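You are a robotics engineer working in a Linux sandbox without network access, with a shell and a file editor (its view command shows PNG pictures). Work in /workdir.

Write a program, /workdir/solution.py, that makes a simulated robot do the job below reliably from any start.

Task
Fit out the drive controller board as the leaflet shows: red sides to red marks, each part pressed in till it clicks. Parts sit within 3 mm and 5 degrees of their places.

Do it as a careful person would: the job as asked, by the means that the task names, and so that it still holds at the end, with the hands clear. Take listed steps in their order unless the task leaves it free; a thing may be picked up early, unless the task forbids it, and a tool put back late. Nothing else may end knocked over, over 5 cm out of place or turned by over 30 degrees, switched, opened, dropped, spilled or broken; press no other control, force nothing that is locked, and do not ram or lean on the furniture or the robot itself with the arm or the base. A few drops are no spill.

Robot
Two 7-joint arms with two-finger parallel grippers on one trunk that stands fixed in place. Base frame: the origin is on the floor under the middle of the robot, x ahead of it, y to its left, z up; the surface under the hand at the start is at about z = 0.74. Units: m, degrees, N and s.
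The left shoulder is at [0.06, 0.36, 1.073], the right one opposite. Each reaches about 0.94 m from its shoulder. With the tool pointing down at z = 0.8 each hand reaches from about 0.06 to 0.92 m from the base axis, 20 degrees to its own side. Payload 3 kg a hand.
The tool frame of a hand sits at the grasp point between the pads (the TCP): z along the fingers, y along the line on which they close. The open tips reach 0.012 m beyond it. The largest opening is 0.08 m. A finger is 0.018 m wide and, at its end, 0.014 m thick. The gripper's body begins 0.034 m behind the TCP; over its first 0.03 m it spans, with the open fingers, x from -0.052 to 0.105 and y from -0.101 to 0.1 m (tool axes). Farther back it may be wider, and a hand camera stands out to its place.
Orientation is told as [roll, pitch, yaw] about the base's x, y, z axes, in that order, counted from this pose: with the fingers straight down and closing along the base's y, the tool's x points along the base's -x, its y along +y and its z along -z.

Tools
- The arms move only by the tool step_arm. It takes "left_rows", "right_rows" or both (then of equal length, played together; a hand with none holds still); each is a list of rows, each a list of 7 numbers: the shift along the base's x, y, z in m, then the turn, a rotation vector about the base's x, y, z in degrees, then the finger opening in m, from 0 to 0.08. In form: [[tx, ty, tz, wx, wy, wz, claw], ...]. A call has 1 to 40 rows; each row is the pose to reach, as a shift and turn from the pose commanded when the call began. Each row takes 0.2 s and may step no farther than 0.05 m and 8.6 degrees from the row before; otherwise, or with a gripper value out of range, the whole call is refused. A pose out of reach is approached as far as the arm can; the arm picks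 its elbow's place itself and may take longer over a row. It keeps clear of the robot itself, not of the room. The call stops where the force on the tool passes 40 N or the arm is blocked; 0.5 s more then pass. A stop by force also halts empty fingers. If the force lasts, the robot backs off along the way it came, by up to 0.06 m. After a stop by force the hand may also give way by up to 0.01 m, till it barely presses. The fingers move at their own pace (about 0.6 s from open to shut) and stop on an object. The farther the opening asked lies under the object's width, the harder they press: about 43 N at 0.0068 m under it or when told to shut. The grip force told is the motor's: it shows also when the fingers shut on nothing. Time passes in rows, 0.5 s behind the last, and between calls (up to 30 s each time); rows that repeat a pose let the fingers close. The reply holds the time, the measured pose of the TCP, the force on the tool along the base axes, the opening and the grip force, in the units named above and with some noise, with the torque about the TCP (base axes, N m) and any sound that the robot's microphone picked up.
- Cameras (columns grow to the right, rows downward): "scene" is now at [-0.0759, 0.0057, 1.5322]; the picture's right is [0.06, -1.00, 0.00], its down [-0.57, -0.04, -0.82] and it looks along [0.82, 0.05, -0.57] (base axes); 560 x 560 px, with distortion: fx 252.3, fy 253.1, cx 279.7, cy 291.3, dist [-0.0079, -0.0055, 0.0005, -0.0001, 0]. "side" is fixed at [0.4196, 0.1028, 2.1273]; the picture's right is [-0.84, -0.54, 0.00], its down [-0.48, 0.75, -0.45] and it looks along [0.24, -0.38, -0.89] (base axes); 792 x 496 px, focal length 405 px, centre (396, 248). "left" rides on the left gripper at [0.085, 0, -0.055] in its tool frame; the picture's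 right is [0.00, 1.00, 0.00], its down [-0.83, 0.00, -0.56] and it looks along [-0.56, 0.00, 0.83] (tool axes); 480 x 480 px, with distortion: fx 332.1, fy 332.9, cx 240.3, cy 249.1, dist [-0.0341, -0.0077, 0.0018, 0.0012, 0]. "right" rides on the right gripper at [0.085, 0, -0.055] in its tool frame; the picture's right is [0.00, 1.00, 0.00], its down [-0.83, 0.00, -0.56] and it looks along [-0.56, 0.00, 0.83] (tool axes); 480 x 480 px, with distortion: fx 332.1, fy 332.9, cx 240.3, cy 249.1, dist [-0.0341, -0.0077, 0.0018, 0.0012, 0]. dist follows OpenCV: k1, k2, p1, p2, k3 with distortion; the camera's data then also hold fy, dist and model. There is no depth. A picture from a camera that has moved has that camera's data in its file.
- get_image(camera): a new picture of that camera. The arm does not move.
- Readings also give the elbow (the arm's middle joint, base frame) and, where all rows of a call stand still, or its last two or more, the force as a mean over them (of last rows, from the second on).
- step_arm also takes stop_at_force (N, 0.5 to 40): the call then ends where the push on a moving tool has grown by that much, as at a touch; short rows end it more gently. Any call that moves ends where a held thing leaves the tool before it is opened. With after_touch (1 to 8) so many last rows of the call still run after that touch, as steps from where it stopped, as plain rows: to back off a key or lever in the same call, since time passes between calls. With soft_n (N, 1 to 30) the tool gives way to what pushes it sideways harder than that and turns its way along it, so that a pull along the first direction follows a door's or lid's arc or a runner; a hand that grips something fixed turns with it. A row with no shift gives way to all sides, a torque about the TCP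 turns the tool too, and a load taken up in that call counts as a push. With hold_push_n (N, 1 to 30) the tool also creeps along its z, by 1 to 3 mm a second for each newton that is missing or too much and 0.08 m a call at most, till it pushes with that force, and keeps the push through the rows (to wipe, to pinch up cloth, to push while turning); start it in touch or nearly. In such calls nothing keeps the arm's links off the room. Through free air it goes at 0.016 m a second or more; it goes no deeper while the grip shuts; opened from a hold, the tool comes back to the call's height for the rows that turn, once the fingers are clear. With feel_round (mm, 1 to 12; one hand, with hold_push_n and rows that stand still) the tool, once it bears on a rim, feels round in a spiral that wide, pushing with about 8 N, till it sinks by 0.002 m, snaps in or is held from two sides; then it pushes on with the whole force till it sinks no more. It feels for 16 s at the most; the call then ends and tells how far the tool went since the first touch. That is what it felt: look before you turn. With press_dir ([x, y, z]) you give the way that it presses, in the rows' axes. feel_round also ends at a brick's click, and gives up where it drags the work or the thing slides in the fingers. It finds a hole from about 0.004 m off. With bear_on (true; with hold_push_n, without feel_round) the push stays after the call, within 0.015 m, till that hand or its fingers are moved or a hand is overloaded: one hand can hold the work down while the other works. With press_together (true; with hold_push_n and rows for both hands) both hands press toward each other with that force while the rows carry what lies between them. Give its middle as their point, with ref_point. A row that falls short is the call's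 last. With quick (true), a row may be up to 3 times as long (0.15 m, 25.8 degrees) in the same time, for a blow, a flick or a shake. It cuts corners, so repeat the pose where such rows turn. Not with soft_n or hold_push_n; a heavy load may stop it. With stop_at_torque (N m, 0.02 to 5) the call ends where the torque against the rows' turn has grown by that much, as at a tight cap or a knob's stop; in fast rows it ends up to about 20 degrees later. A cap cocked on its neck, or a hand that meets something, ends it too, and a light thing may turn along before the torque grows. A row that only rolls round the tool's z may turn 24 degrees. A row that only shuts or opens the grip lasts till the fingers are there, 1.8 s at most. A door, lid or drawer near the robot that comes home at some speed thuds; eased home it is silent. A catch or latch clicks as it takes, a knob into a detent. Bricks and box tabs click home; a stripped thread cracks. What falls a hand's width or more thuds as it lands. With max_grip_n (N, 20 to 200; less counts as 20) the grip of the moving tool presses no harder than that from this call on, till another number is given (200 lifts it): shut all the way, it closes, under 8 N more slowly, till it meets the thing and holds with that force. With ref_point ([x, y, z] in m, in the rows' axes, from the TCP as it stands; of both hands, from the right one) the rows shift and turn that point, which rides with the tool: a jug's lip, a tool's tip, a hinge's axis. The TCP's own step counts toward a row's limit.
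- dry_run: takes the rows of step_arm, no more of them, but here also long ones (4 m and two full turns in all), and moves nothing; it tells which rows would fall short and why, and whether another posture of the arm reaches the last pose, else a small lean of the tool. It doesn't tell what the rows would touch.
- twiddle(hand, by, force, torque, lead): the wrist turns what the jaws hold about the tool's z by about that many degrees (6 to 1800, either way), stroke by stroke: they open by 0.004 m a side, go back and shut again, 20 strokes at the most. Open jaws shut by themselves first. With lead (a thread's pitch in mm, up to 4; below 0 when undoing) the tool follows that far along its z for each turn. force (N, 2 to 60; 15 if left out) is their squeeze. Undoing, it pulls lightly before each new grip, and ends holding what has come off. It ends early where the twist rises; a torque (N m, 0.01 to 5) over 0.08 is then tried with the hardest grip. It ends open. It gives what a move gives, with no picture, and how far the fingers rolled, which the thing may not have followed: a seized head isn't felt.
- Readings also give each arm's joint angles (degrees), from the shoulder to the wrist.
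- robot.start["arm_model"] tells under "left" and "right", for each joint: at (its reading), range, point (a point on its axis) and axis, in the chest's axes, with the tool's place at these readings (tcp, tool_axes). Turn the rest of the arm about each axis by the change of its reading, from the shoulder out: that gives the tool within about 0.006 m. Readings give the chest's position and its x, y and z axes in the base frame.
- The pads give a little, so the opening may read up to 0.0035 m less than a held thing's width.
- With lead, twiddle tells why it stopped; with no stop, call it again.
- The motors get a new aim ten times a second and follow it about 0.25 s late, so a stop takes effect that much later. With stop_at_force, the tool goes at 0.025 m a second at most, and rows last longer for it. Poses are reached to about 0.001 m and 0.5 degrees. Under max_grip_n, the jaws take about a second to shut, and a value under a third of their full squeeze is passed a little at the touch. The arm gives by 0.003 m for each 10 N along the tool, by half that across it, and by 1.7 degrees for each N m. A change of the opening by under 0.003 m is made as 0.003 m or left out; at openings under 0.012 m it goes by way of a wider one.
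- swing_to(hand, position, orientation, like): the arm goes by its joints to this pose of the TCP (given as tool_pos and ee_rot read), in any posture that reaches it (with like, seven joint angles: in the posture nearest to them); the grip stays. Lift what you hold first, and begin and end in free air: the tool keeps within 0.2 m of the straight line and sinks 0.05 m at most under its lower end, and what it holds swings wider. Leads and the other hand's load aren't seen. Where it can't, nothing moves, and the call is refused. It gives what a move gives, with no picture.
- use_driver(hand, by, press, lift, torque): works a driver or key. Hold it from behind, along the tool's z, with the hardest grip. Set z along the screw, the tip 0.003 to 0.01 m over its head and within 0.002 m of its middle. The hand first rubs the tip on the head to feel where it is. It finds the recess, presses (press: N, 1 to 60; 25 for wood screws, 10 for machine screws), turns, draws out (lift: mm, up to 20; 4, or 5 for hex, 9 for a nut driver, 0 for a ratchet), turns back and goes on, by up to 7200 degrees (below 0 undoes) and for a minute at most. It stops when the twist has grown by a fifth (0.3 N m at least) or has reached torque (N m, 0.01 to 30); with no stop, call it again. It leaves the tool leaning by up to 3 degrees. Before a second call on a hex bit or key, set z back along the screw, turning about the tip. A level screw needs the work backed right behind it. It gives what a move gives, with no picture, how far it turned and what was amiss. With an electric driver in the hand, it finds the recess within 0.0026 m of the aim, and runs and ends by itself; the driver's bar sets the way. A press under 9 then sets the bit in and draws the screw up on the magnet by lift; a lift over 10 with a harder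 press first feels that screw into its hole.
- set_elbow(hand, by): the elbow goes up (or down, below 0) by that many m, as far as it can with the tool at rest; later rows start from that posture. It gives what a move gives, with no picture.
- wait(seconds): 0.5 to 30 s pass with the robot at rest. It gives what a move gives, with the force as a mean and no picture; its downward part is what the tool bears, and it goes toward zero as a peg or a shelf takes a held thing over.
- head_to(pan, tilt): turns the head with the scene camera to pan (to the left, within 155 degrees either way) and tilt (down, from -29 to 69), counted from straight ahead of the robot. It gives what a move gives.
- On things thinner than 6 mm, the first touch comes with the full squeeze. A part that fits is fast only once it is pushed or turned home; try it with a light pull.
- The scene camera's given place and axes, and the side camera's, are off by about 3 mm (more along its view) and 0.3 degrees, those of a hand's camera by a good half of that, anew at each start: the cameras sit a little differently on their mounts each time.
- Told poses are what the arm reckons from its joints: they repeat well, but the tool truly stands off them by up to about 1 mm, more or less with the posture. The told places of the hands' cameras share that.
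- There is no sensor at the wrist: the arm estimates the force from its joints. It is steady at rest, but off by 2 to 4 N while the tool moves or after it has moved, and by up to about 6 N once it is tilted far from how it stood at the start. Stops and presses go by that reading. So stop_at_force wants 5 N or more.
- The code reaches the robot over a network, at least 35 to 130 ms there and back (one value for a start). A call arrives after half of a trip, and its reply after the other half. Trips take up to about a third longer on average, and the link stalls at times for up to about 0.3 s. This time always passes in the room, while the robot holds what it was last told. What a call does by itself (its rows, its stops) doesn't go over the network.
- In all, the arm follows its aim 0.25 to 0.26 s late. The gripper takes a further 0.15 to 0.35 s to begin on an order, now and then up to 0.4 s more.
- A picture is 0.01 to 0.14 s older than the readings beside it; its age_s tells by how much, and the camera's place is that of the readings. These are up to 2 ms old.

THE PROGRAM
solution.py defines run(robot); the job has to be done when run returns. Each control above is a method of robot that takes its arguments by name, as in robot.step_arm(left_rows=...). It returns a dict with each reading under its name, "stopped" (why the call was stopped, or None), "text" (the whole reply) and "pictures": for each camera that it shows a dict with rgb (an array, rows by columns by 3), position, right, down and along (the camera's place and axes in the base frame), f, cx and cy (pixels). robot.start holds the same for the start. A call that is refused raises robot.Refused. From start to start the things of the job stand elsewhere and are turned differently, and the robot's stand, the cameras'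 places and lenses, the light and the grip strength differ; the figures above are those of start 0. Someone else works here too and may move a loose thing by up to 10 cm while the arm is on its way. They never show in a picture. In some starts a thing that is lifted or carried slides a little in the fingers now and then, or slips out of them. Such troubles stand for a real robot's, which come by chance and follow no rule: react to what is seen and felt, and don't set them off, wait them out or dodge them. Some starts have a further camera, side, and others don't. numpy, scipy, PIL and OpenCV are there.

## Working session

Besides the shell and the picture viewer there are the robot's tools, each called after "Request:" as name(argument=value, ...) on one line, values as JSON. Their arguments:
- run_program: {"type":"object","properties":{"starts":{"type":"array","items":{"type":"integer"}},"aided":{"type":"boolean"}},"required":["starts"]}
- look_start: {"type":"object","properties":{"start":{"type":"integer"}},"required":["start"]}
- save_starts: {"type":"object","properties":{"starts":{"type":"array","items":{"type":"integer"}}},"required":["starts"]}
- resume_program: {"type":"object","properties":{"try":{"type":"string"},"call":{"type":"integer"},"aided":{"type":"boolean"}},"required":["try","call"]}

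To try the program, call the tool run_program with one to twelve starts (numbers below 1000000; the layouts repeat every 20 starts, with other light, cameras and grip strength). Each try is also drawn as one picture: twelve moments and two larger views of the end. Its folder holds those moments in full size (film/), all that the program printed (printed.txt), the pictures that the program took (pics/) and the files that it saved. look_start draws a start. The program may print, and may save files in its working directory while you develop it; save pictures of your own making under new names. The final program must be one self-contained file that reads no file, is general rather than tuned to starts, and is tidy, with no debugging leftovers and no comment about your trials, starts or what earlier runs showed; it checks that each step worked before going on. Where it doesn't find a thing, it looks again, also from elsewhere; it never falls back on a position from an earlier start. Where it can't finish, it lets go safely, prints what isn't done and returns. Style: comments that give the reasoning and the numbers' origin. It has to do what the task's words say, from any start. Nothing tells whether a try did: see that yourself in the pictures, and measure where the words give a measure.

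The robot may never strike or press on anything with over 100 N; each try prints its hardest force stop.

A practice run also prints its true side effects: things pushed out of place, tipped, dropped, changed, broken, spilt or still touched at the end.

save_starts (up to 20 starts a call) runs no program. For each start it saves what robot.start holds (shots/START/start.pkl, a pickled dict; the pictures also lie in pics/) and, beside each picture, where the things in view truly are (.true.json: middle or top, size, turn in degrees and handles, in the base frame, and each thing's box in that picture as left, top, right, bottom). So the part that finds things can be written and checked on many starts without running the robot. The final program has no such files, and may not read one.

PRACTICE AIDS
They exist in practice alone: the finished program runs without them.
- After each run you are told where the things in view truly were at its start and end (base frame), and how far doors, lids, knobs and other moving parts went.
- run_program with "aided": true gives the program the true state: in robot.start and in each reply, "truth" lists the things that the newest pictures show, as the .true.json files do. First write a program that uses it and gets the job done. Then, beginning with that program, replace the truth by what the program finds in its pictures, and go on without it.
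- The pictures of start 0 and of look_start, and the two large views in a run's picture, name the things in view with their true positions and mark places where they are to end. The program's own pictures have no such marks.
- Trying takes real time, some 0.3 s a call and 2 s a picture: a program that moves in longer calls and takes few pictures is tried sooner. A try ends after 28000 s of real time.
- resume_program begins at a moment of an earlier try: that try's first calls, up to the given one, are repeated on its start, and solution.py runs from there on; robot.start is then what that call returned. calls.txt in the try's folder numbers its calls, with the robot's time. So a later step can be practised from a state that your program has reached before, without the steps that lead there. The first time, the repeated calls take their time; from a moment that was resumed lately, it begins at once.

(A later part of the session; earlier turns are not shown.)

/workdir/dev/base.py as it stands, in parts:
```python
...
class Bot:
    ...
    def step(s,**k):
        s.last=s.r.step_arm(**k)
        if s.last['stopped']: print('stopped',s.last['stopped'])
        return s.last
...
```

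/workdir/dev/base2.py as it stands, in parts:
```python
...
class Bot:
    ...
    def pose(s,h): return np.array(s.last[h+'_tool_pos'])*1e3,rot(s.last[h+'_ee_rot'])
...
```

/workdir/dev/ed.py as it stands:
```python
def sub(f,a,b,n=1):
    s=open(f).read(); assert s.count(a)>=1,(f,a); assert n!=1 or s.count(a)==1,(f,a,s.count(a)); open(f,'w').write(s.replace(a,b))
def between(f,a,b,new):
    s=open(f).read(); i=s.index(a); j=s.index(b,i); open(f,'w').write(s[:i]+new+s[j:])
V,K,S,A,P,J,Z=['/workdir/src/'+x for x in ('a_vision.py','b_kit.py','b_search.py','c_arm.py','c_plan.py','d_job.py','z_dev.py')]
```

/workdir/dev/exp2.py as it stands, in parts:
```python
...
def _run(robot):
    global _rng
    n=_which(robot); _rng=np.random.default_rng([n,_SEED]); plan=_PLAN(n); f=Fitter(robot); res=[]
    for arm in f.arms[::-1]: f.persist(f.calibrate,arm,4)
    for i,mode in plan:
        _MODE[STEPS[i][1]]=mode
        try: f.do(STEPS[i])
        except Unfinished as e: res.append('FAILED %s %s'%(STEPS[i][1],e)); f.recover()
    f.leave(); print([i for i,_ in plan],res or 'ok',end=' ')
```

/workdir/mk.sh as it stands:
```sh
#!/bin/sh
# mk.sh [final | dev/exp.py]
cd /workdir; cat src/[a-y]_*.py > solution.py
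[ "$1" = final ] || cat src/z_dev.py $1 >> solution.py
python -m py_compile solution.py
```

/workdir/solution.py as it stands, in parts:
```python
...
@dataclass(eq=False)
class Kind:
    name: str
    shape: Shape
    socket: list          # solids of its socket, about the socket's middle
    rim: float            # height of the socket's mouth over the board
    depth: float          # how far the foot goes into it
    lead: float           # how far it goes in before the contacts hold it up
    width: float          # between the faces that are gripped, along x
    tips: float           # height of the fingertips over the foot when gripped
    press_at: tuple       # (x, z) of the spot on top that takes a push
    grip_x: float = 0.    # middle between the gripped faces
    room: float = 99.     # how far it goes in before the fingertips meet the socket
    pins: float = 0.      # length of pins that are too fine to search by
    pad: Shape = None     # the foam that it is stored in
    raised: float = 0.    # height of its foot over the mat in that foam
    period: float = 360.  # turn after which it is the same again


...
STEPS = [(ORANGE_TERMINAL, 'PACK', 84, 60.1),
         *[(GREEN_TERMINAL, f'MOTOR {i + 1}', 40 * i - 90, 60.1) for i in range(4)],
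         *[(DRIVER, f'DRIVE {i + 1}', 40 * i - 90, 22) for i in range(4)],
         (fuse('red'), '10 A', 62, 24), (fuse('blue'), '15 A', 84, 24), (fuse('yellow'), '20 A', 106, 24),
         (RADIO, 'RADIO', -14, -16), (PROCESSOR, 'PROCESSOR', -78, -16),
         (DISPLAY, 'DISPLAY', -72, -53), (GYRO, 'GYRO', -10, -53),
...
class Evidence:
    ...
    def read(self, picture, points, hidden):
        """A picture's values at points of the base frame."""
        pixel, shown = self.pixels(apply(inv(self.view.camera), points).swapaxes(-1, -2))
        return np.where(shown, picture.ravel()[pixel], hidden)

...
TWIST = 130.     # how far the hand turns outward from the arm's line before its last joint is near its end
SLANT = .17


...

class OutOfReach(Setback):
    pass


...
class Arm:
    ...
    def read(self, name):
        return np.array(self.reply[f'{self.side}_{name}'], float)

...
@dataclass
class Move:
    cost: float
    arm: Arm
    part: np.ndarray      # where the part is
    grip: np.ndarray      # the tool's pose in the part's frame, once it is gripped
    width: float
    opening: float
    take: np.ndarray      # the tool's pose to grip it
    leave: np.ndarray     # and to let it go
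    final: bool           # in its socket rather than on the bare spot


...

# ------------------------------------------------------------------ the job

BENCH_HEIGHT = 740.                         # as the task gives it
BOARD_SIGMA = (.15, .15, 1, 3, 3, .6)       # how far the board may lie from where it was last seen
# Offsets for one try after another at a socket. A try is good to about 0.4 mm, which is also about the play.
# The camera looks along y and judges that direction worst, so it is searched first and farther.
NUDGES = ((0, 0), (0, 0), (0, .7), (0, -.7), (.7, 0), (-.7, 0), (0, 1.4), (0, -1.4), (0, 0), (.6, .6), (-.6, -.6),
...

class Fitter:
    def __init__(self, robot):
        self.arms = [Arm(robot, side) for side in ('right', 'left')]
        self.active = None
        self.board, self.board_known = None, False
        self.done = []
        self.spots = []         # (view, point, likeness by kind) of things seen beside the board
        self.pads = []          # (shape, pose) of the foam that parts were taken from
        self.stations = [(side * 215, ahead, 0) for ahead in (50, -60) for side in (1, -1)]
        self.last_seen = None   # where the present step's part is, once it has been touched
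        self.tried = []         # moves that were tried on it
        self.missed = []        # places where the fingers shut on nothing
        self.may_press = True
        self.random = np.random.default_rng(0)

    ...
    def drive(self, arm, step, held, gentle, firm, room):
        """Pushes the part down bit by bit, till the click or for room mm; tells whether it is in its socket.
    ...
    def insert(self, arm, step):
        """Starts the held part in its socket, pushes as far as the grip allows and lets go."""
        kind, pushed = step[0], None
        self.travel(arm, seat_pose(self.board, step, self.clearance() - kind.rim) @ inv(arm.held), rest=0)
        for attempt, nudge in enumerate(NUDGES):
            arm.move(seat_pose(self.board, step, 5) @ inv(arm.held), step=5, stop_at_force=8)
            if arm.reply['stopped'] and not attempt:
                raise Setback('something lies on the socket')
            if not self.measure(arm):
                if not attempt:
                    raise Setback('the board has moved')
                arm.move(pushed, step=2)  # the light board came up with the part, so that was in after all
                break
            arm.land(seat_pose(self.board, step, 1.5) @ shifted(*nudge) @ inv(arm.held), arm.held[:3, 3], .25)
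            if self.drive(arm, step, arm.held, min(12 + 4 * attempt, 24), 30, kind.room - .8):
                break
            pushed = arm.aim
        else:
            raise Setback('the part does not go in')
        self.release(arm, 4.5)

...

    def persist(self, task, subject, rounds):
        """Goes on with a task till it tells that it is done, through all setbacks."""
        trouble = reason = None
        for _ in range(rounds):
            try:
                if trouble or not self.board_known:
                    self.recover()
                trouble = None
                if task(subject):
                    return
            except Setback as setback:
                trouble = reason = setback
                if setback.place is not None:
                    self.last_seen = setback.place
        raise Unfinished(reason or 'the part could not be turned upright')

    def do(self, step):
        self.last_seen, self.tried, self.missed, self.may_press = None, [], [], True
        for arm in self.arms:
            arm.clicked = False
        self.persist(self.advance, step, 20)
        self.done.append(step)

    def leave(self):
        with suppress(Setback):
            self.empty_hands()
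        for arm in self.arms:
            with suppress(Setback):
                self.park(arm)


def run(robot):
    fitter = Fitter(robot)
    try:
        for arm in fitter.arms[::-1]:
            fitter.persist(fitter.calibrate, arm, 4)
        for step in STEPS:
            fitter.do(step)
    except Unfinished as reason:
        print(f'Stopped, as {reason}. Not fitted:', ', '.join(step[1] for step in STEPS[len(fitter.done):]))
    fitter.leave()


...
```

Request:
run_program(starts=[68,69,70,71,72,73,74,75,76,77,78,79], aided=true)

```text
start 68: the program ran to its end; ended at 1002 s after 484 calls; force stops 0; side effects: none; picture: runs/019_start68/film.png
truly, at the start (base frame, m): drive controller board middle [0.692, -0.055, 0.769], turned -90.0 degrees; purple driver module middle [0.762, 0.23, 0.761], turned -90.0 degrees; green terminal block middle [0.826, 0.23, 0.762], turned -90.0 degrees; purple driver module middle [0.762, 0.188, 0.761], turned -90.0 degrees; green terminal block middle [0.826, 0.188, 0.762], turned -90.0 degrees; purple driver module middle [0.762, 0.146, 0.761], turned -90.0 degrees; green terminal block middle [0.826, 0.146, 0.762], turned -90.0 degrees; purple driver module middle [0.762, 0.104, 0.761], turned -90.0 degrees; green terminal block middle [0.826, 0.104, 0.762], turned -90.0 degrees; orange terminal block middle [0.826, -0.34, 0.762], turned -90.0 degrees; red fuse middle [0.824, -0.215, 0.763], turned -90.0 degrees; blue fuse middle [0.824, -0.253, 0.763], turned -90.0 degrees; yellow fuse middle [0.824, -0.291, 0.763], turned -90.0 degrees; blue processor module middle [0.702, 0.206, 0.758], turned -90.0 degrees; black radio module middle [0.702, 0.125, 0.758], turned -90.0 degrees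; grey relay middle [0.757, -0.235, 0.77], turned -90.0 degrees
truly, at the end (base frame, m): drive controller board middle [0.692, -0.055, 0.769], turned -90.0 degrees; purple driver module middle [0.714, -0.045, 0.78], turned -90.0 degrees; green terminal block middle [0.754, -0.085, 0.779], turned -90.0 degrees; purple driver module middle [0.762, 0.188, 0.761], turned -90.0 degrees; green terminal block middle [0.826, 0.188, 0.762], turned -90.0 degrees; purple driver module middle [0.762, 0.146, 0.761], turned -90.0 degrees; green terminal block middle [0.826, 0.146, 0.762], turned -90.0 degrees; purple driver module middle [0.762, 0.104, 0.761], turned -90.0 degrees; green terminal block middle [0.826, 0.104, 0.762], turned -90.0 degrees; orange terminal block middle [0.826, -0.34, 0.762], turned -90.0 degrees; red fuse middle [0.716, -0.117, 0.78], turned 89.0 degrees; blue fuse middle [0.824, -0.253, 0.763], turned -90.0 degrees; yellow fuse middle [0.824, -0.291, 0.763], turned -90.0 degrees; blue processor module middle [0.702, 0.206, 0.758], turned -90.0 degrees; black radio module middle [0.702, 0.125, 0.758], turned -90.0 degrees; grey relay middle [0.676, -0.145, 0.787], turned -90.0 degrees
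[4, 7, 9, 17] ok real 2012 s, 484 calls; elbows [390, 425]; ~ ~ ~ ~ ~ ~ ~ ~ ~

start 69: the program ran to its end; ended at 545 s after 277 calls; force stops 0; side effects: none; picture: runs/019_start69/film.png
truly, at the start (base frame, m): drive controller board middle [0.692, -0.055, 0.769], turned -90.0 degrees; purple driver module middle [0.762, 0.23, 0.761], turned -90.0 degrees; green terminal block middle [0.826, 0.23, 0.762], turned -90.0 degrees; purple driver module middle [0.762, 0.188, 0.761], turned -90.0 degrees; green terminal block middle [0.826, 0.188, 0.762], turned -90.0 degrees; purple driver module middle [0.762, 0.146, 0.761], turned -90.0 degrees; green terminal block middle [0.826, 0.146, 0.762], turned -90.0 degrees; purple driver module middle [0.762, 0.104, 0.761], turned -90.0 degrees; green terminal block middle [0.826, 0.104, 0.762], turned -90.0 degrees; orange terminal block middle [0.826, -0.34, 0.762], turned -90.0 degrees; red fuse middle [0.824, -0.215, 0.763], turned -90.0 degrees; blue fuse middle [0.824, -0.253, 0.763], turned -90.0 degrees; yellow fuse middle [0.824, -0.291, 0.763], turned -90.0 degrees; blue processor module middle [0.702, 0.205, 0.758], turned -90.0 degrees; black radio module middle [0.702, 0.125, 0.758], turned -90.0 degrees; grey relay middle [0.757, -0.235, 0.77], turned -90.0 degrees
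truly, at the end (base frame, m): drive controller board middle [0.692, -0.055, 0.769], turned -90.0 degrees; purple driver module middle [0.762, 0.23, 0.761], turned -90.0 degrees; green terminal block middle [0.826, 0.23, 0.762], turned -90.0 degrees; purple driver module middle [0.762, 0.188, 0.761], turned -90.0 degrees; green terminal block middle [0.826, 0.188, 0.762], turned -90.0 degrees; purple driver module middle [0.762, 0.146, 0.761], turned -90.0 degrees; green terminal block middle [0.826, 0.146, 0.762], turned -90.0 degrees; purple driver module middle [0.762, 0.104, 0.761], turned -90.0 degrees; green terminal block middle [0.826, 0.104, 0.762], turned -90.0 degrees; red fuse middle [0.824, -0.215, 0.763], turned -90.0 degrees; blue fuse middle [0.716, -0.139, 0.78], turned -90.0 degrees; yellow fuse middle [0.824, -0.291, 0.763], turned -90.0 degrees; blue processor module middle [0.702, 0.206, 0.758], turned -90.0 degrees; black radio module middle [0.702, 0.125, 0.758], turned -90.0 degrees; grey relay middle [0.757, -0.235, 0.77], turned -90.0 degrees; grey relay middle [0.676, -0.145, 0.787], turned -90.0 degrees
[0, 10, 17, 18] ok real 1403 s, 277 calls; elbows [366, 387];

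start 70: the program ran to its end; ended at 631 s after 308 calls; force stops 0; side effects: none; picture: runs/019_start70/film.png
truly, at the start (base frame, m): drive controller board middle [0.694, -0.068, 0.769], turned -90.0 degrees; purple driver module middle [0.763, 0.218, 0.761], turned -90.0 degrees; green terminal block middle [0.827, 0.218, 0.762], turned -90.0 degrees; purple driver module middle [0.763, 0.176, 0.761], turned -90.0 degrees; green terminal block middle [0.827, 0.176, 0.762], turned -90.0 degrees; purple driver module middle [0.763, 0.134, 0.761], turned -90.0 degrees; green terminal block middle [0.827, 0.134, 0.762], turned -90.0 degrees; purple driver module middle [0.763, 0.092, 0.761], turned -90.0 degrees; green terminal block middle [0.828, 0.092, 0.762], turned -90.0 degrees; orange terminal block middle [0.83, -0.352, 0.762], turned -90.0 degrees; red fuse middle [0.827, -0.227, 0.763], turned -90.0 degrees; blue fuse middle [0.827, -0.265, 0.763], turned -90.0 degrees; yellow fuse middle [0.827, -0.303, 0.763], turned -90.0 degrees; blue processor module middle [0.703, 0.193, 0.758], turned -90.0 degrees; black radio module middle [0.703, 0.112, 0.758], turned -90.0 degrees; grey relay middle [0.76, -0.247, 0.77], turned -90.0 degrees
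truly, at the end (base frame, m): drive controller board middle [0.694, -0.068, 0.769], turned -90.0 degrees; purple driver module middle [0.763, 0.218, 0.761], turned -90.0 degrees; green terminal block middle [0.756, -0.098, 0.779], turned -90.0 degrees; purple driver module middle [0.716, -0.018, 0.78], turned -90.0 degrees; green terminal block middle [0.827, 0.176, 0.762], turned -90.0 degrees; purple driver module middle [0.763, 0.134, 0.761], turned -90.0 degrees; green terminal block middle [0.828, 0.134, 0.762], turned -90.0 degrees; purple driver module middle [0.764, 0.092, 0.761], turned -90.0 degrees; green terminal block middle [0.828, 0.092, 0.762], turned -90.0 degrees; orange terminal block middle [0.83, -0.352, 0.762], turned -90.0 degrees; red fuse middle [0.827, -0.227, 0.763], turned -90.0 degrees; blue fuse middle [0.827, -0.265, 0.763], turned -90.0 degrees; blue processor module middle [0.703, 0.193, 0.758], turned -90.0 degrees; black radio module middle [0.703, 0.112, 0.758], turned -90.0 degrees; grey relay middle [0.76, -0.247, 0.77], turned -90.0 degrees; grey relay middle [0.678, -0.158, 0.787], turned -90.0 degrees
[4, 6, 11, 17] ok real 1554 s, 308 calls; elbows [372, 385]; ~ RELAY 2:fingdidnotget

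start 71: the program ran to its end; ended at 601 s after 311 calls; force stops 0; side effects: none; picture: runs/019_start71/film.png
truly, at the start (base frame, m): drive controller board middle [0.692, -0.055, 0.769], turned -90.0 degrees; purple driver module middle [0.762, 0.23, 0.761], turned -90.0 degrees; green terminal block middle [0.826, 0.23, 0.762], turned -90.0 degrees; purple driver module middle [0.762, 0.188, 0.761], turned -90.0 degrees; green terminal block middle [0.826, 0.188, 0.762], turned -90.0 degrees; purple driver module middle [0.762, 0.146, 0.761], turned -90.0 degrees; green terminal block middle [0.826, 0.146, 0.762], turned -90.0 degrees; purple driver module middle [0.762, 0.104, 0.761], turned -90.0 degrees; green terminal block middle [0.826, 0.104, 0.762], turned -90.0 degrees; orange terminal block middle [0.826, -0.34, 0.762], turned -90.0 degrees; red fuse middle [0.824, -0.215, 0.763], turned -90.0 degrees; blue fuse middle [0.824, -0.253, 0.763], turned -90.0 degrees; yellow fuse middle [0.824, -0.291, 0.763], turned -90.0 degrees; blue processor module middle [0.702, 0.206, 0.758], turned -90.0 degrees; black radio module middle [0.702, 0.125, 0.758], turned -90.0 degrees; grey relay middle [0.757, -0.235, 0.77], turned -90.0 degrees
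truly, at the end (base frame, m): drive controller board middle [0.692, -0.055, 0.769], turned -90.0 degrees; purple driver module middle [0.762, 0.23, 0.761], turned -90.0 degrees; green terminal block middle [0.754, 0.035, 0.78], turned -91.0 degrees; purple driver module middle [0.762, 0.188, 0.761], turned -90.0 degrees; green terminal block middle [0.826, 0.188, 0.762], turned -90.0 degrees; purple driver module middle [0.714, -0.085, 0.779], turned -90.0 degrees; green terminal block middle [0.826, 0.146, 0.762], turned -90.0 degrees; purple driver module middle [0.762, 0.104, 0.761], turned -90.0 degrees; green terminal block middle [0.826, 0.104, 0.762], turned -90.0 degrees; orange terminal block middle [0.826, -0.34, 0.762], turned -90.0 degrees; red fuse middle [0.824, -0.215, 0.763], turned -90.0 degrees; blue fuse middle [0.824, -0.253, 0.763], turned -90.0 degrees; blue processor module middle [0.702, 0.206, 0.758], turned -90.0 degrees; black radio module middle [0.702, 0.125, 0.758], turned -90.0 degrees; grey relay middle [0.677, -0.099, 0.787], turned -90.0 degrees; grey relay middle [0.757, -0.295, 0.77], turned -90.0 degrees
[1, 8, 11, 16] ok real 1523 s, 311 calls; elbows [366, 451]; MOTOR 1:slipoutfing

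start 72: the program ran to its end; ended at 622 s after 319 calls; force stops 0; side effects: none; picture: runs/019_start72/film.png
truly, at the start (base frame, m): drive controller board middle [0.694, -0.05, 0.769], turned -88.0 degrees; purple driver module middle [0.756, 0.237, 0.761], turned -88.0 degrees; green terminal block middle [0.82, 0.239, 0.762], turned -88.0 degrees; purple driver module middle [0.757, 0.195, 0.761], turned -88.0 degrees; green terminal block middle [0.821, 0.197, 0.762], turned -88.0 degrees; purple driver module middle [0.758, 0.153, 0.761], turned -88.0 degrees; green terminal block middle [0.823, 0.155, 0.762], turned -88.0 degrees; purple driver module middle [0.76, 0.111, 0.761], turned -88.0 degrees; green terminal block middle [0.824, 0.113, 0.762], turned -88.0 degrees; orange terminal block middle [0.836, -0.331, 0.762], turned -88.0 degrees; red fuse middle [0.831, -0.206, 0.763], turned -88.0 degrees; blue fuse middle [0.832, -0.244, 0.763], turned -88.0 degrees; yellow fuse middle [0.833, -0.282, 0.763], turned -88.0 degrees; blue processor module middle [0.697, 0.211, 0.758], turned -88.0 degrees; black radio module middle [0.699, 0.13, 0.758], turned -88.0 degrees; grey relay middle [0.764, -0.228, 0.77], turned -88.0 degrees
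truly, at the end (base frame, m): drive controller board middle [0.694, -0.05, 0.769], turned -88.0 degrees; purple driver module middle [0.756, 0.237, 0.761], turned -88.0 degrees; green terminal block middle [0.82, 0.239, 0.762], turned -88.0 degrees; purple driver module middle [0.717, -0.08, 0.78], turned -88.0 degrees; green terminal block middle [0.754, 0.042, 0.779], turned -89.0 degrees; green terminal block middle [0.823, 0.155, 0.762], turned -88.0 degrees; purple driver module middle [0.76, 0.111, 0.761], turned -88.0 degrees; green terminal block middle [0.824, 0.113, 0.762], turned -88.0 degrees; orange terminal block middle [0.836, -0.331, 0.762], turned -88.0 degrees; red fuse middle [0.831, -0.206, 0.763], turned -88.0 degrees; blue fuse middle [0.832, -0.244, 0.763], turned -88.0 degrees; blue processor module middle [0.697, 0.211, 0.758], turned -88.0 degrees; black radio module middle [0.699, 0.13, 0.758], turned -88.0 degrees; grey relay middle [0.764, -0.228, 0.77], turned -88.0 degrees; grey relay middle [0.681, -0.14, 0.787], turned -88.0 degrees; teal display module middle [0.638, 0.169, 0.758], turned -88.0 degrees
[1, 8, 11, 17] ok real 1556 s, 319 calls; elbows [373, 372]; ~

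start 73: the program ran to its end; ended at 738 s after 362 calls; force stops 0; side effects: none; picture: runs/019_start73/film.png
truly, at the start (base frame, m): drive controller board middle [0.692, -0.055, 0.769], turned -90.0 degrees; purple driver module middle [0.762, 0.23, 0.761], turned -90.0 degrees; green terminal block middle [0.826, 0.23, 0.762], turned -90.0 degrees; purple driver module middle [0.762, 0.188, 0.761], turned -90.0 degrees; green terminal block middle [0.826, 0.188, 0.762], turned -90.0 degrees; purple driver module middle [0.762, 0.146, 0.761], turned -90.0 degrees; green terminal block middle [0.826, 0.146, 0.762], turned -90.0 degrees; purple driver module middle [0.762, 0.104, 0.761], turned -90.0 degrees; green terminal block middle [0.826, 0.104, 0.762], turned -90.0 degrees; orange terminal block middle [0.826, -0.34, 0.762], turned -90.0 degrees; red fuse middle [0.824, -0.215, 0.763], turned -90.0 degrees; blue fuse middle [0.824, -0.253, 0.763], turned -90.0 degrees; yellow fuse middle [0.824, -0.291, 0.763], turned -90.0 degrees; blue processor module middle [0.702, 0.206, 0.758], turned -90.0 degrees; black radio module middle [0.702, 0.125, 0.758], turned -90.0 degrees; grey relay middle [0.757, -0.235, 0.77], turned -90.0 degrees
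truly, at the end (base frame, m): drive controller board middle [0.692, -0.055, 0.769], turned -90.0 degrees; purple driver module middle [0.762, 0.23, 0.761], turned -90.0 degrees; green terminal block middle [0.826, 0.23, 0.762], turned -90.0 degrees; purple driver module middle [0.762, 0.188, 0.761], turned -90.0 degrees; green terminal block middle [0.826, 0.188, 0.762], turned -90.0 degrees; purple driver module middle [0.762, 0.146, 0.761], turned -90.0 degrees; green terminal block middle [0.754, -0.045, 0.779], turned -90.0 degrees; purple driver module middle [0.714, -0.045, 0.78], turned -90.0 degrees; green terminal block middle [0.826, 0.104, 0.762], turned -90.0 degrees; orange terminal block middle [0.826, -0.34, 0.762], turned -90.0 degrees; red fuse middle [0.824, -0.215, 0.763], turned -90.0 degrees; blue fuse middle [0.824, -0.253, 0.763], turned -90.0 degrees; yellow fuse middle [0.716, -0.161, 0.78], turned -90.0 degrees; blue processor module middle [0.702, 0.206, 0.758], turned -90.0 degrees; black radio module middle [0.702, 0.125, 0.758], turned -90.0 degrees; grey relay middle [0.676, -0.099, 0.787], turned -90.0 degrees
[3, 7, 11, 16] ok real 1724 s, 362 calls; elbows [378, 489]; ~ ~

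start 74: the program ran to its end; ended at 611 s after 283 calls; force stops 0; side effects: none; picture: runs/019_start74/film.png
truly, at the start (base frame, m): drive controller board middle [0.692, -0.055, 0.769], turned -90.0 degrees; purple driver module middle [0.762, 0.23, 0.761], turned -90.0 degrees; green terminal block middle [0.826, 0.23, 0.762], turned -90.0 degrees; purple driver module middle [0.762, 0.188, 0.761], turned -90.0 degrees; green terminal block middle [0.826, 0.188, 0.762], turned -90.0 degrees; purple driver module middle [0.762, 0.146, 0.761], turned -90.0 degrees; green terminal block middle [0.826, 0.146, 0.762], turned -90.0 degrees; purple driver module middle [0.762, 0.104, 0.761], turned -90.0 degrees; green terminal block middle [0.826, 0.104, 0.762], turned -90.0 degrees; orange terminal block middle [0.826, -0.34, 0.762], turned -90.0 degrees; red fuse middle [0.824, -0.215, 0.763], turned -90.0 degrees; blue fuse middle [0.824, -0.253, 0.763], turned -90.0 degrees; yellow fuse middle [0.824, -0.291, 0.763], turned -90.0 degrees; blue processor module middle [0.702, 0.205, 0.758], turned -90.0 degrees; black radio module middle [0.702, 0.125, 0.758], turned -90.0 degrees; grey relay middle [0.757, -0.235, 0.77], turned -90.0 degrees
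truly, at the end (base frame, m): drive controller board middle [0.693, -0.055, 0.769], turned -90.0 degrees; purple driver module middle [0.762, 0.23, 0.761], turned -90.0 degrees; green terminal block middle [0.755, 0.034, 0.779], turned -90.0 degrees; purple driver module middle [0.762, 0.188, 0.761], turned -90.0 degrees; green terminal block middle [0.826, 0.188, 0.762], turned -90.0 degrees; purple driver module middle [0.762, 0.146, 0.761], turned -90.0 degrees; green terminal block middle [0.826, 0.146, 0.762], turned -90.0 degrees; purple driver module middle [0.762, 0.104, 0.761], turned -90.0 degrees; green terminal block middle [0.826, 0.104, 0.762], turned -90.0 degrees; orange terminal block middle [0.826, -0.34, 0.762], turned -90.0 degrees; red fuse middle [0.824, -0.215, 0.763], turned -90.0 degrees; blue fuse middle [0.717, -0.139, 0.78], turned -90.0 degrees; yellow fuse middle [0.824, -0.291, 0.763], turned -90.0 degrees; blue processor module middle [0.702, 0.205, 0.758], turned -90.0 degrees; black radio module middle [0.702, 0.125, 0.758], turned -90.0 degrees; grey relay middle [0.757, -0.235, 0.77], turned -90.0 degrees
[1, 10, 14, 17] ok real 1631 s, 283 calls; elbows [368, 373];

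start 75: the program ran to its end; ended at 687 s after 333 calls; force stops 1, the hardest at 40 N; side effects: none; picture: runs/019_start75/film.png
truly, at the start (base frame, m): drive controller board middle [0.692, -0.055, 0.769], turned -90.0 degrees; purple driver module middle [0.762, 0.23, 0.761], turned -90.0 degrees; green terminal block middle [0.826, 0.23, 0.762], turned -90.0 degrees; purple driver module middle [0.762, 0.188, 0.761], turned -90.0 degrees; green terminal block middle [0.826, 0.188, 0.762], turned -90.0 degrees; purple driver module middle [0.762, 0.146, 0.761], turned -90.0 degrees; green terminal block middle [0.826, 0.146, 0.762], turned -90.0 degrees; purple driver module middle [0.762, 0.104, 0.761], turned -90.0 degrees; green terminal block middle [0.826, 0.104, 0.762], turned -90.0 degrees; orange terminal block middle [0.826, -0.34, 0.762], turned -90.0 degrees; red fuse middle [0.824, -0.215, 0.763], turned -90.0 degrees; blue fuse middle [0.824, -0.253, 0.763], turned -90.0 degrees; yellow fuse middle [0.824, -0.291, 0.763], turned -90.0 degrees; blue processor module middle [0.702, 0.205, 0.758], turned -90.0 degrees; black radio module middle [0.702, 0.125, 0.758], turned -90.0 degrees; grey relay middle [0.757, -0.235, 0.77], turned -90.0 degrees
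truly, at the end (base frame, m): drive controller board middle [0.692, -0.055, 0.769], turned -90.0 degrees; purple driver module middle [0.762, 0.23, 0.761], turned -90.0 degrees; green terminal block middle [0.827, 0.23, 0.762], turned -90.0 degrees; purple driver module middle [0.762, 0.188, 0.761], turned -90.0 degrees; green terminal block middle [0.754, -0.085, 0.779], turned -90.0 degrees; purple driver module middle [0.762, 0.146, 0.761], turned -90.0 degrees; green terminal block middle [0.827, 0.146, 0.762], turned -90.0 degrees; purple driver module middle [0.714, -0.085, 0.779], turned -90.0 degrees; green terminal block middle [0.826, 0.104, 0.762], turned -90.0 degrees; orange terminal block middle [0.826, -0.34, 0.762], turned -90.0 degrees; red fuse middle [0.716, -0.117, 0.78], turned -90.0 degrees; blue fuse middle [0.824, -0.253, 0.763], turned -90.0 degrees; yellow fuse middle [0.824, -0.291, 0.763], turned -90.0 degrees; blue processor module middle [0.702, 0.205, 0.758], turned -90.0 degrees; black radio module middle [0.702, 0.125, 0.758], turned -90.0 degrees; grey relay middle [0.677, -0.145, 0.787], turned -90.0 degrees
[4, 8, 9, 17] ok real 1673 s, 333 calls; elbows [372, 480]; ~

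start 76: the program ran to its end; ended at 753 s after 377 calls; force stops 0; side effects: none; picture: runs/019_start76/film.png
truly, at the start (base frame, m): drive controller board middle [0.692, -0.055, 0.769], turned -90.0 degrees; purple driver module middle [0.762, 0.23, 0.761], turned -90.0 degrees; green terminal block middle [0.826, 0.23, 0.762], turned -90.0 degrees; purple driver module middle [0.762, 0.188, 0.761], turned -90.0 degrees; green terminal block middle [0.826, 0.188, 0.762], turned -90.0 degrees; purple driver module middle [0.762, 0.146, 0.761], turned -90.0 degrees; green terminal block middle [0.826, 0.146, 0.762], turned -90.0 degrees; purple driver module middle [0.762, 0.104, 0.761], turned -90.0 degrees; green terminal block middle [0.826, 0.104, 0.762], turned -90.0 degrees; orange terminal block middle [0.826, -0.34, 0.762], turned -90.0 degrees; red fuse middle [0.824, -0.215, 0.763], turned -90.0 degrees; blue fuse middle [0.824, -0.253, 0.763], turned -90.0 degrees; yellow fuse middle [0.824, -0.291, 0.763], turned -90.0 degrees; blue processor module middle [0.702, 0.206, 0.758], turned -90.0 degrees; black radio module middle [0.702, 0.125, 0.758], turned -90.0 degrees; grey relay middle [0.757, -0.235, 0.77], turned -90.0 degrees
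truly, at the end (base frame, m): drive controller board middle [0.692, -0.055, 0.769], turned -90.0 degrees; purple driver module middle [0.762, 0.23, 0.761], turned -90.0 degrees; green terminal block middle [0.826, 0.23, 0.762], turned -90.0 degrees; purple driver module middle [0.762, 0.188, 0.761], turned -90.0 degrees; green terminal block middle [0.754, -0.005, 0.779], turned -90.0 degrees; purple driver module middle [0.762, 0.146, 0.761], turned -90.0 degrees; green terminal block middle [0.826, 0.146, 0.762], turned -90.0 degrees; purple driver module middle [0.714, -0.085, 0.779], turned -90.0 degrees; green terminal block middle [0.826, 0.104, 0.762], turned -90.0 degrees; orange terminal block middle [0.826, -0.34, 0.762], turned -90.0 degrees; red fuse middle [0.716, -0.117, 0.78], turned 90.0 degrees; blue fuse middle [0.824, -0.253, 0.763], turned -90.0 degrees; yellow fuse middle [0.824, -0.291, 0.763], turned -90.0 degrees; blue processor module middle [0.702, 0.206, 0.758], turned -90.0 degrees; black radio module middle [0.702, 0.125, 0.758], turned -90.0 degrees; grey relay middle [0.676, -0.145, 0.787], turned -90.0 degrees
[2, 8, 9, 17] ok real 1684 s, 377 calls; elbows [374, 459]; ~ ~ 10 A:slipoutfing

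start 77: the program ran to its end; ended at 1399 s after 603 calls; force stops 0; side effects: none; picture: runs/019_start77/film.png
truly, at the start (base frame, m): drive controller board middle [0.692, -0.055, 0.769], turned -90.0 degrees; purple driver module middle [0.762, 0.23, 0.761], turned -90.0 degrees; green terminal block middle [0.826, 0.23, 0.762], turned -90.0 degrees; purple driver module middle [0.762, 0.188, 0.761], turned -90.0 degrees; green terminal block middle [0.826, 0.188, 0.762], turned -90.0 degrees; purple driver module middle [0.762, 0.146, 0.761], turned -90.0 degrees; green terminal block middle [0.826, 0.146, 0.762], turned -90.0 degrees; purple driver module middle [0.762, 0.104, 0.761], turned -90.0 degrees; green terminal block middle [0.826, 0.104, 0.762], turned -90.0 degrees; orange terminal block middle [0.826, -0.34, 0.762], turned -90.0 degrees; red fuse middle [0.824, -0.215, 0.763], turned -90.0 degrees; blue fuse middle [0.824, -0.253, 0.763], turned -90.0 degrees; yellow fuse middle [0.824, -0.291, 0.763], turned -90.0 degrees; blue processor module middle [0.702, 0.205, 0.758], turned -90.0 degrees; black radio module middle [0.702, 0.125, 0.758], turned -90.0 degrees; grey relay middle [0.757, -0.235, 0.77], turned -90.0 degrees
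truly, at the end (base frame, m): drive controller board middle [0.692, -0.055, 0.769], turned -90.0 degrees; purple driver module middle [0.714, -0.085, 0.78], turned -90.0 degrees; green terminal block middle [0.754, -0.086, 0.779], turned -90.0 degrees; purple driver module middle [0.76, 0.188, 0.761], turned -94.0 degrees; green terminal block middle [0.826, 0.188, 0.762], turned -90.0 degrees; purple driver module middle [0.762, 0.146, 0.761], turned -90.0 degrees; green terminal block middle [0.826, 0.146, 0.762], turned -90.0 degrees; purple driver module middle [0.762, 0.104, 0.761], turned -90.0 degrees; green terminal block middle [0.826, 0.104, 0.762], turned -90.0 degrees; orange terminal block middle [0.826, -0.34, 0.762], turned -90.0 degrees; red fuse middle [0.824, -0.215, 0.763], turned -90.0 degrees; blue fuse middle [0.716, -0.139, 0.78], turned -91.0 degrees; yellow fuse middle [0.824, -0.291, 0.763], turned -90.0 degrees; blue processor module middle [0.702, 0.205, 0.758], turned -90.0 degrees; black radio module middle [0.702, 0.125, 0.758], turned -90.0 degrees; grey relay middle [0.676, -0.145, 0.787], turned -90.0 degrees
[4, 8, 10, 17] ok real 2442 s, 603 calls; elbows [391, 441]; ~ ~ ~ ~ ~

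start 78: the program ran to its end; ended at 792 s after 419 calls; force stops 1, the hardest at 41 N; side effects: none; picture: runs/019_start78/film.png
truly, at the start (base frame, m): drive controller board middle [0.692, -0.055, 0.769], turned -90.0 degrees; purple driver module middle [0.762, 0.23, 0.761], turned -90.0 degrees; green terminal block middle [0.826, 0.23, 0.762], turned -90.0 degrees; purple driver module middle [0.762, 0.188, 0.761], turned -90.0 degrees; green terminal block middle [0.826, 0.188, 0.762], turned -90.0 degrees; purple driver module middle [0.762, 0.146, 0.761], turned -90.0 degrees; green terminal block middle [0.826, 0.146, 0.762], turned -90.0 degrees; purple driver module middle [0.762, 0.104, 0.761], turned -90.0 degrees; green terminal block middle [0.826, 0.104, 0.762], turned -90.0 degrees; orange terminal block middle [0.826, -0.34, 0.762], turned -90.0 degrees; red fuse middle [0.824, -0.215, 0.763], turned -90.0 degrees; blue fuse middle [0.824, -0.253, 0.763], turned -90.0 degrees; yellow fuse middle [0.824, -0.291, 0.763], turned -90.0 degrees; blue processor module middle [0.702, 0.205, 0.758], turned -90.0 degrees; black radio module middle [0.702, 0.125, 0.758], turned -90.0 degrees; grey relay middle [0.757, -0.235, 0.77], turned -90.0 degrees
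truly, at the end (base frame, m): drive controller board middle [0.693, -0.055, 0.769], turned -90.0 degrees; purple driver module middle [0.763, 0.23, 0.761], turned -90.0 degrees; green terminal block middle [0.827, 0.23, 0.762], turned -90.0 degrees; purple driver module middle [0.715, -0.045, 0.78], turned -90.0 degrees; green terminal block middle [0.755, -0.045, 0.779], turned -90.0 degrees; purple driver module middle [0.755, 0.144, 0.761], turned -53.0 degrees; green terminal block middle [0.827, 0.146, 0.762], turned -90.0 degrees; purple driver module middle [0.762, 0.104, 0.761], turned -90.0 degrees; green terminal block middle [0.827, 0.104, 0.762], turned -90.0 degrees; orange terminal block middle [0.827, -0.34, 0.762], turned -90.0 degrees; red fuse middle [0.824, -0.215, 0.763], turned -90.0 degrees; blue fuse middle [0.717, -0.139, 0.78], turned 89.0 degrees; yellow fuse middle [0.824, -0.291, 0.763], turned -90.0 degrees; blue processor module middle [0.703, 0.206, 0.758], turned -90.0 degrees; black radio module middle [0.702, 0.125, 0.758], turned -90.0 degrees; grey relay middle [0.677, -0.099, 0.787], turned -90.0 degrees
[3, 7, 10, 16] ok real 1823 s, 419 calls; elbows [364, 482]; MOTOR 3:slipoutfing ~ 15 A:doesnotclic ~ 15 A:SWING

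start 79: the program ran to its end; ended at 577 s after 288 calls; force stops 0; side effects: none; picture: runs/019_start79/film.png
truly, at the start (base frame, m): drive controller board middle [0.692, -0.055, 0.769], turned -90.0 degrees; purple driver module middle [0.762, 0.23, 0.761], turned -90.0 degrees; green terminal block middle [0.826, 0.23, 0.762], turned -90.0 degrees; purple driver module middle [0.762, 0.188, 0.761], turned -90.0 degrees; green terminal block middle [0.826, 0.188, 0.762], turned -90.0 degrees; purple driver module middle [0.762, 0.146, 0.761], turned -90.0 degrees; green terminal block middle [0.826, 0.146, 0.762], turned -90.0 degrees; purple driver module middle [0.762, 0.104, 0.761], turned -90.0 degrees; green terminal block middle [0.826, 0.104, 0.762], turned -90.0 degrees; orange terminal block middle [0.826, -0.34, 0.762], turned -90.0 degrees; red fuse middle [0.824, -0.215, 0.763], turned -90.0 degrees; blue fuse middle [0.824, -0.253, 0.763], turned -90.0 degrees; yellow fuse middle [0.824, -0.291, 0.763], turned -90.0 degrees; blue processor module middle [0.702, 0.205, 0.758], turned -90.0 degrees; black radio module middle [0.702, 0.125, 0.758], turned -90.0 degrees; grey relay middle [0.757, -0.235, 0.77], turned -90.0 degrees
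truly, at the end (base frame, m): drive controller board middle [0.692, -0.055, 0.769], turned -90.0 degrees; purple driver module middle [0.762, 0.146, 0.761], turned -90.0 degrees; green terminal block middle [0.826, 0.146, 0.762], turned -90.0 degrees; purple driver module middle [0.714, -0.005, 0.78], turned -90.0 degrees; orange terminal block middle [0.754, -0.139, 0.779], turned -90.0 degrees; red fuse middle [0.824, -0.215, 0.763], turned -90.0 degrees; blue fuse middle [0.824, -0.253, 0.763], turned -90.0 degrees; blue processor module middle [0.702, 0.205, 0.758], turned -90.0 degrees; black radio module middle [0.702, 0.125, 0.758], turned -90.0 degrees; grey relay middle [0.676, -0.145, 0.787], turned -91.0 degrees; grey relay middle [0.757, -0.295, 0.77], turned -90.0 degrees; teal display module middle [0.642, 0.165, 0.758], turned -90.0 degrees; white gyro module middle [0.687, -0.235, 0.757], turned -90.0 degrees; black speed knob middle [0.687, -0.3, 0.759], turned -90.0 degrees; module parts board middle [0.732, -0.055, 0.751], turned -90.0 degrees
[0, 6, 11, 17] ok real 1446 s, 288 calls; elbows [367, 404]; ~ ~
```

```bash
cd /workdir && python - <<'E'
exec(open('/workdir/dev/ed.py').read())
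sub(J,'''# ------------------------------------------------------------------ the job

''','''# ------------------------------------------------------------------ the job
# Pictures are judged by two shares. A model's correlation is about 0.9 on the real thing and seldom over
# 0.75 on anything else. A fit's support, the share of its edges that are seen, is over a half unless
# shadow hides them. Touches are taken at 6 to 10 N, as the force reading is off by up to 4 N.

''')
sub(J,'''class Fitter:
    def __init__''','''class Fitter:
    """Works through the leaflet's steps, and keeps what is known of the board and the parts."""

    def __init__''')
sub(J,"        self.may_press = True\n        self.random","        self.may_press = True   # unless a push has shown that it stands on the rim\n        self.random")
sub(J,'''    def persist(self, task, subject, rounds):''','''    def persist(self, label, task, subject, rounds):''')
sub(J,'''                trouble = reason = setback
''','''                print(f'{label}: {setback}.')
                trouble = reason = setback
''')
sub(J,"self.persist(self.advance, step, 20)","self.persist(step[1], self.advance, step, 20)")
sub(J,"fitter.persist(fitter.calibrate, arm, 4)","fitter.persist(f'The {arm.side} camera', fitter.calibrate, arm, 4)")
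sub(J,'''            fitter.do(step)
''','''            fitter.do(step)
        print(f'All {len(STEPS)} parts have clicked in and were seen in their places.')
''')
sub(J,'''    def leave(self):
''','''    def leave(self):
        """Lays down whatever is still held, and takes both hands clear of the work."""
''')
sub(J,'''            if self.drive(arm, step, arm.held, min(12 + 4 * attempt, 24), 30, kind.room - .8):''','''            # The grip of about 43 N carries a push of 30 N; more is left to the shut fingertips.
            if self.drive(arm, step, arm.held, min(12 + 4 * attempt, 24), 30, kind.room - .8):''')
sub(A,'''class OutOfReach(Setback):
    pass
''','''class OutOfReach(Setback):
    """The arm can't take up a pose."""
''')
sub(A,"SLANT = .17\n","SLANT = .17      # a pushing arm's give runs about 10 degrees off the upright, away from the shoulder\n")
sub(P,'''class Move:
''','''class Move:
    """One way to take a stray part and to let it go again."""
''')
sub(K,'''class Kind:
''','''class Kind:
    """A kind of part: its model and its socket's, and how it is gripped, pushed and stored."""
''')
sub('/workdir/dev/exp2.py',"f.persist(f.calibrate,arm,4)","f.persist('cal',f.calibrate,arm,4)")
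E
./mk.sh final && awk 'length>120{print FNR": "length}' solution.py; wc -l solution.py; python - <<'E'
import ast,re
s=open('/workdir/solution.py').read(); t=ast.parse(s)
names=[n.name for n in ast.walk(t) if isinstance(n,(ast.FunctionDef,ast.ClassDef))]+[x.id for n in t.body if isinstance(n,ast.Assign) for x in ast.walk(n.targets[0]) if isinstance(x,ast.Name)]+[a.asname or a.name for n in t.body if isinstance(n,(ast.Import,ast.ImportFrom)) for a in n.names]
print('unused:',[n for n in names if len(re.findall(r'\b%s\b'%n,s))<2])
attrs=set(re.findall(r'self\.(\w+)',s)); print([a for a in attrs if len(re.findall(r'\b%s\b'%a,s))<2])
print(re.findall(r'open\(|truth|pickle|import os',s))
E
```

```text
1748 solution.py
unused: []
[]
[]
```

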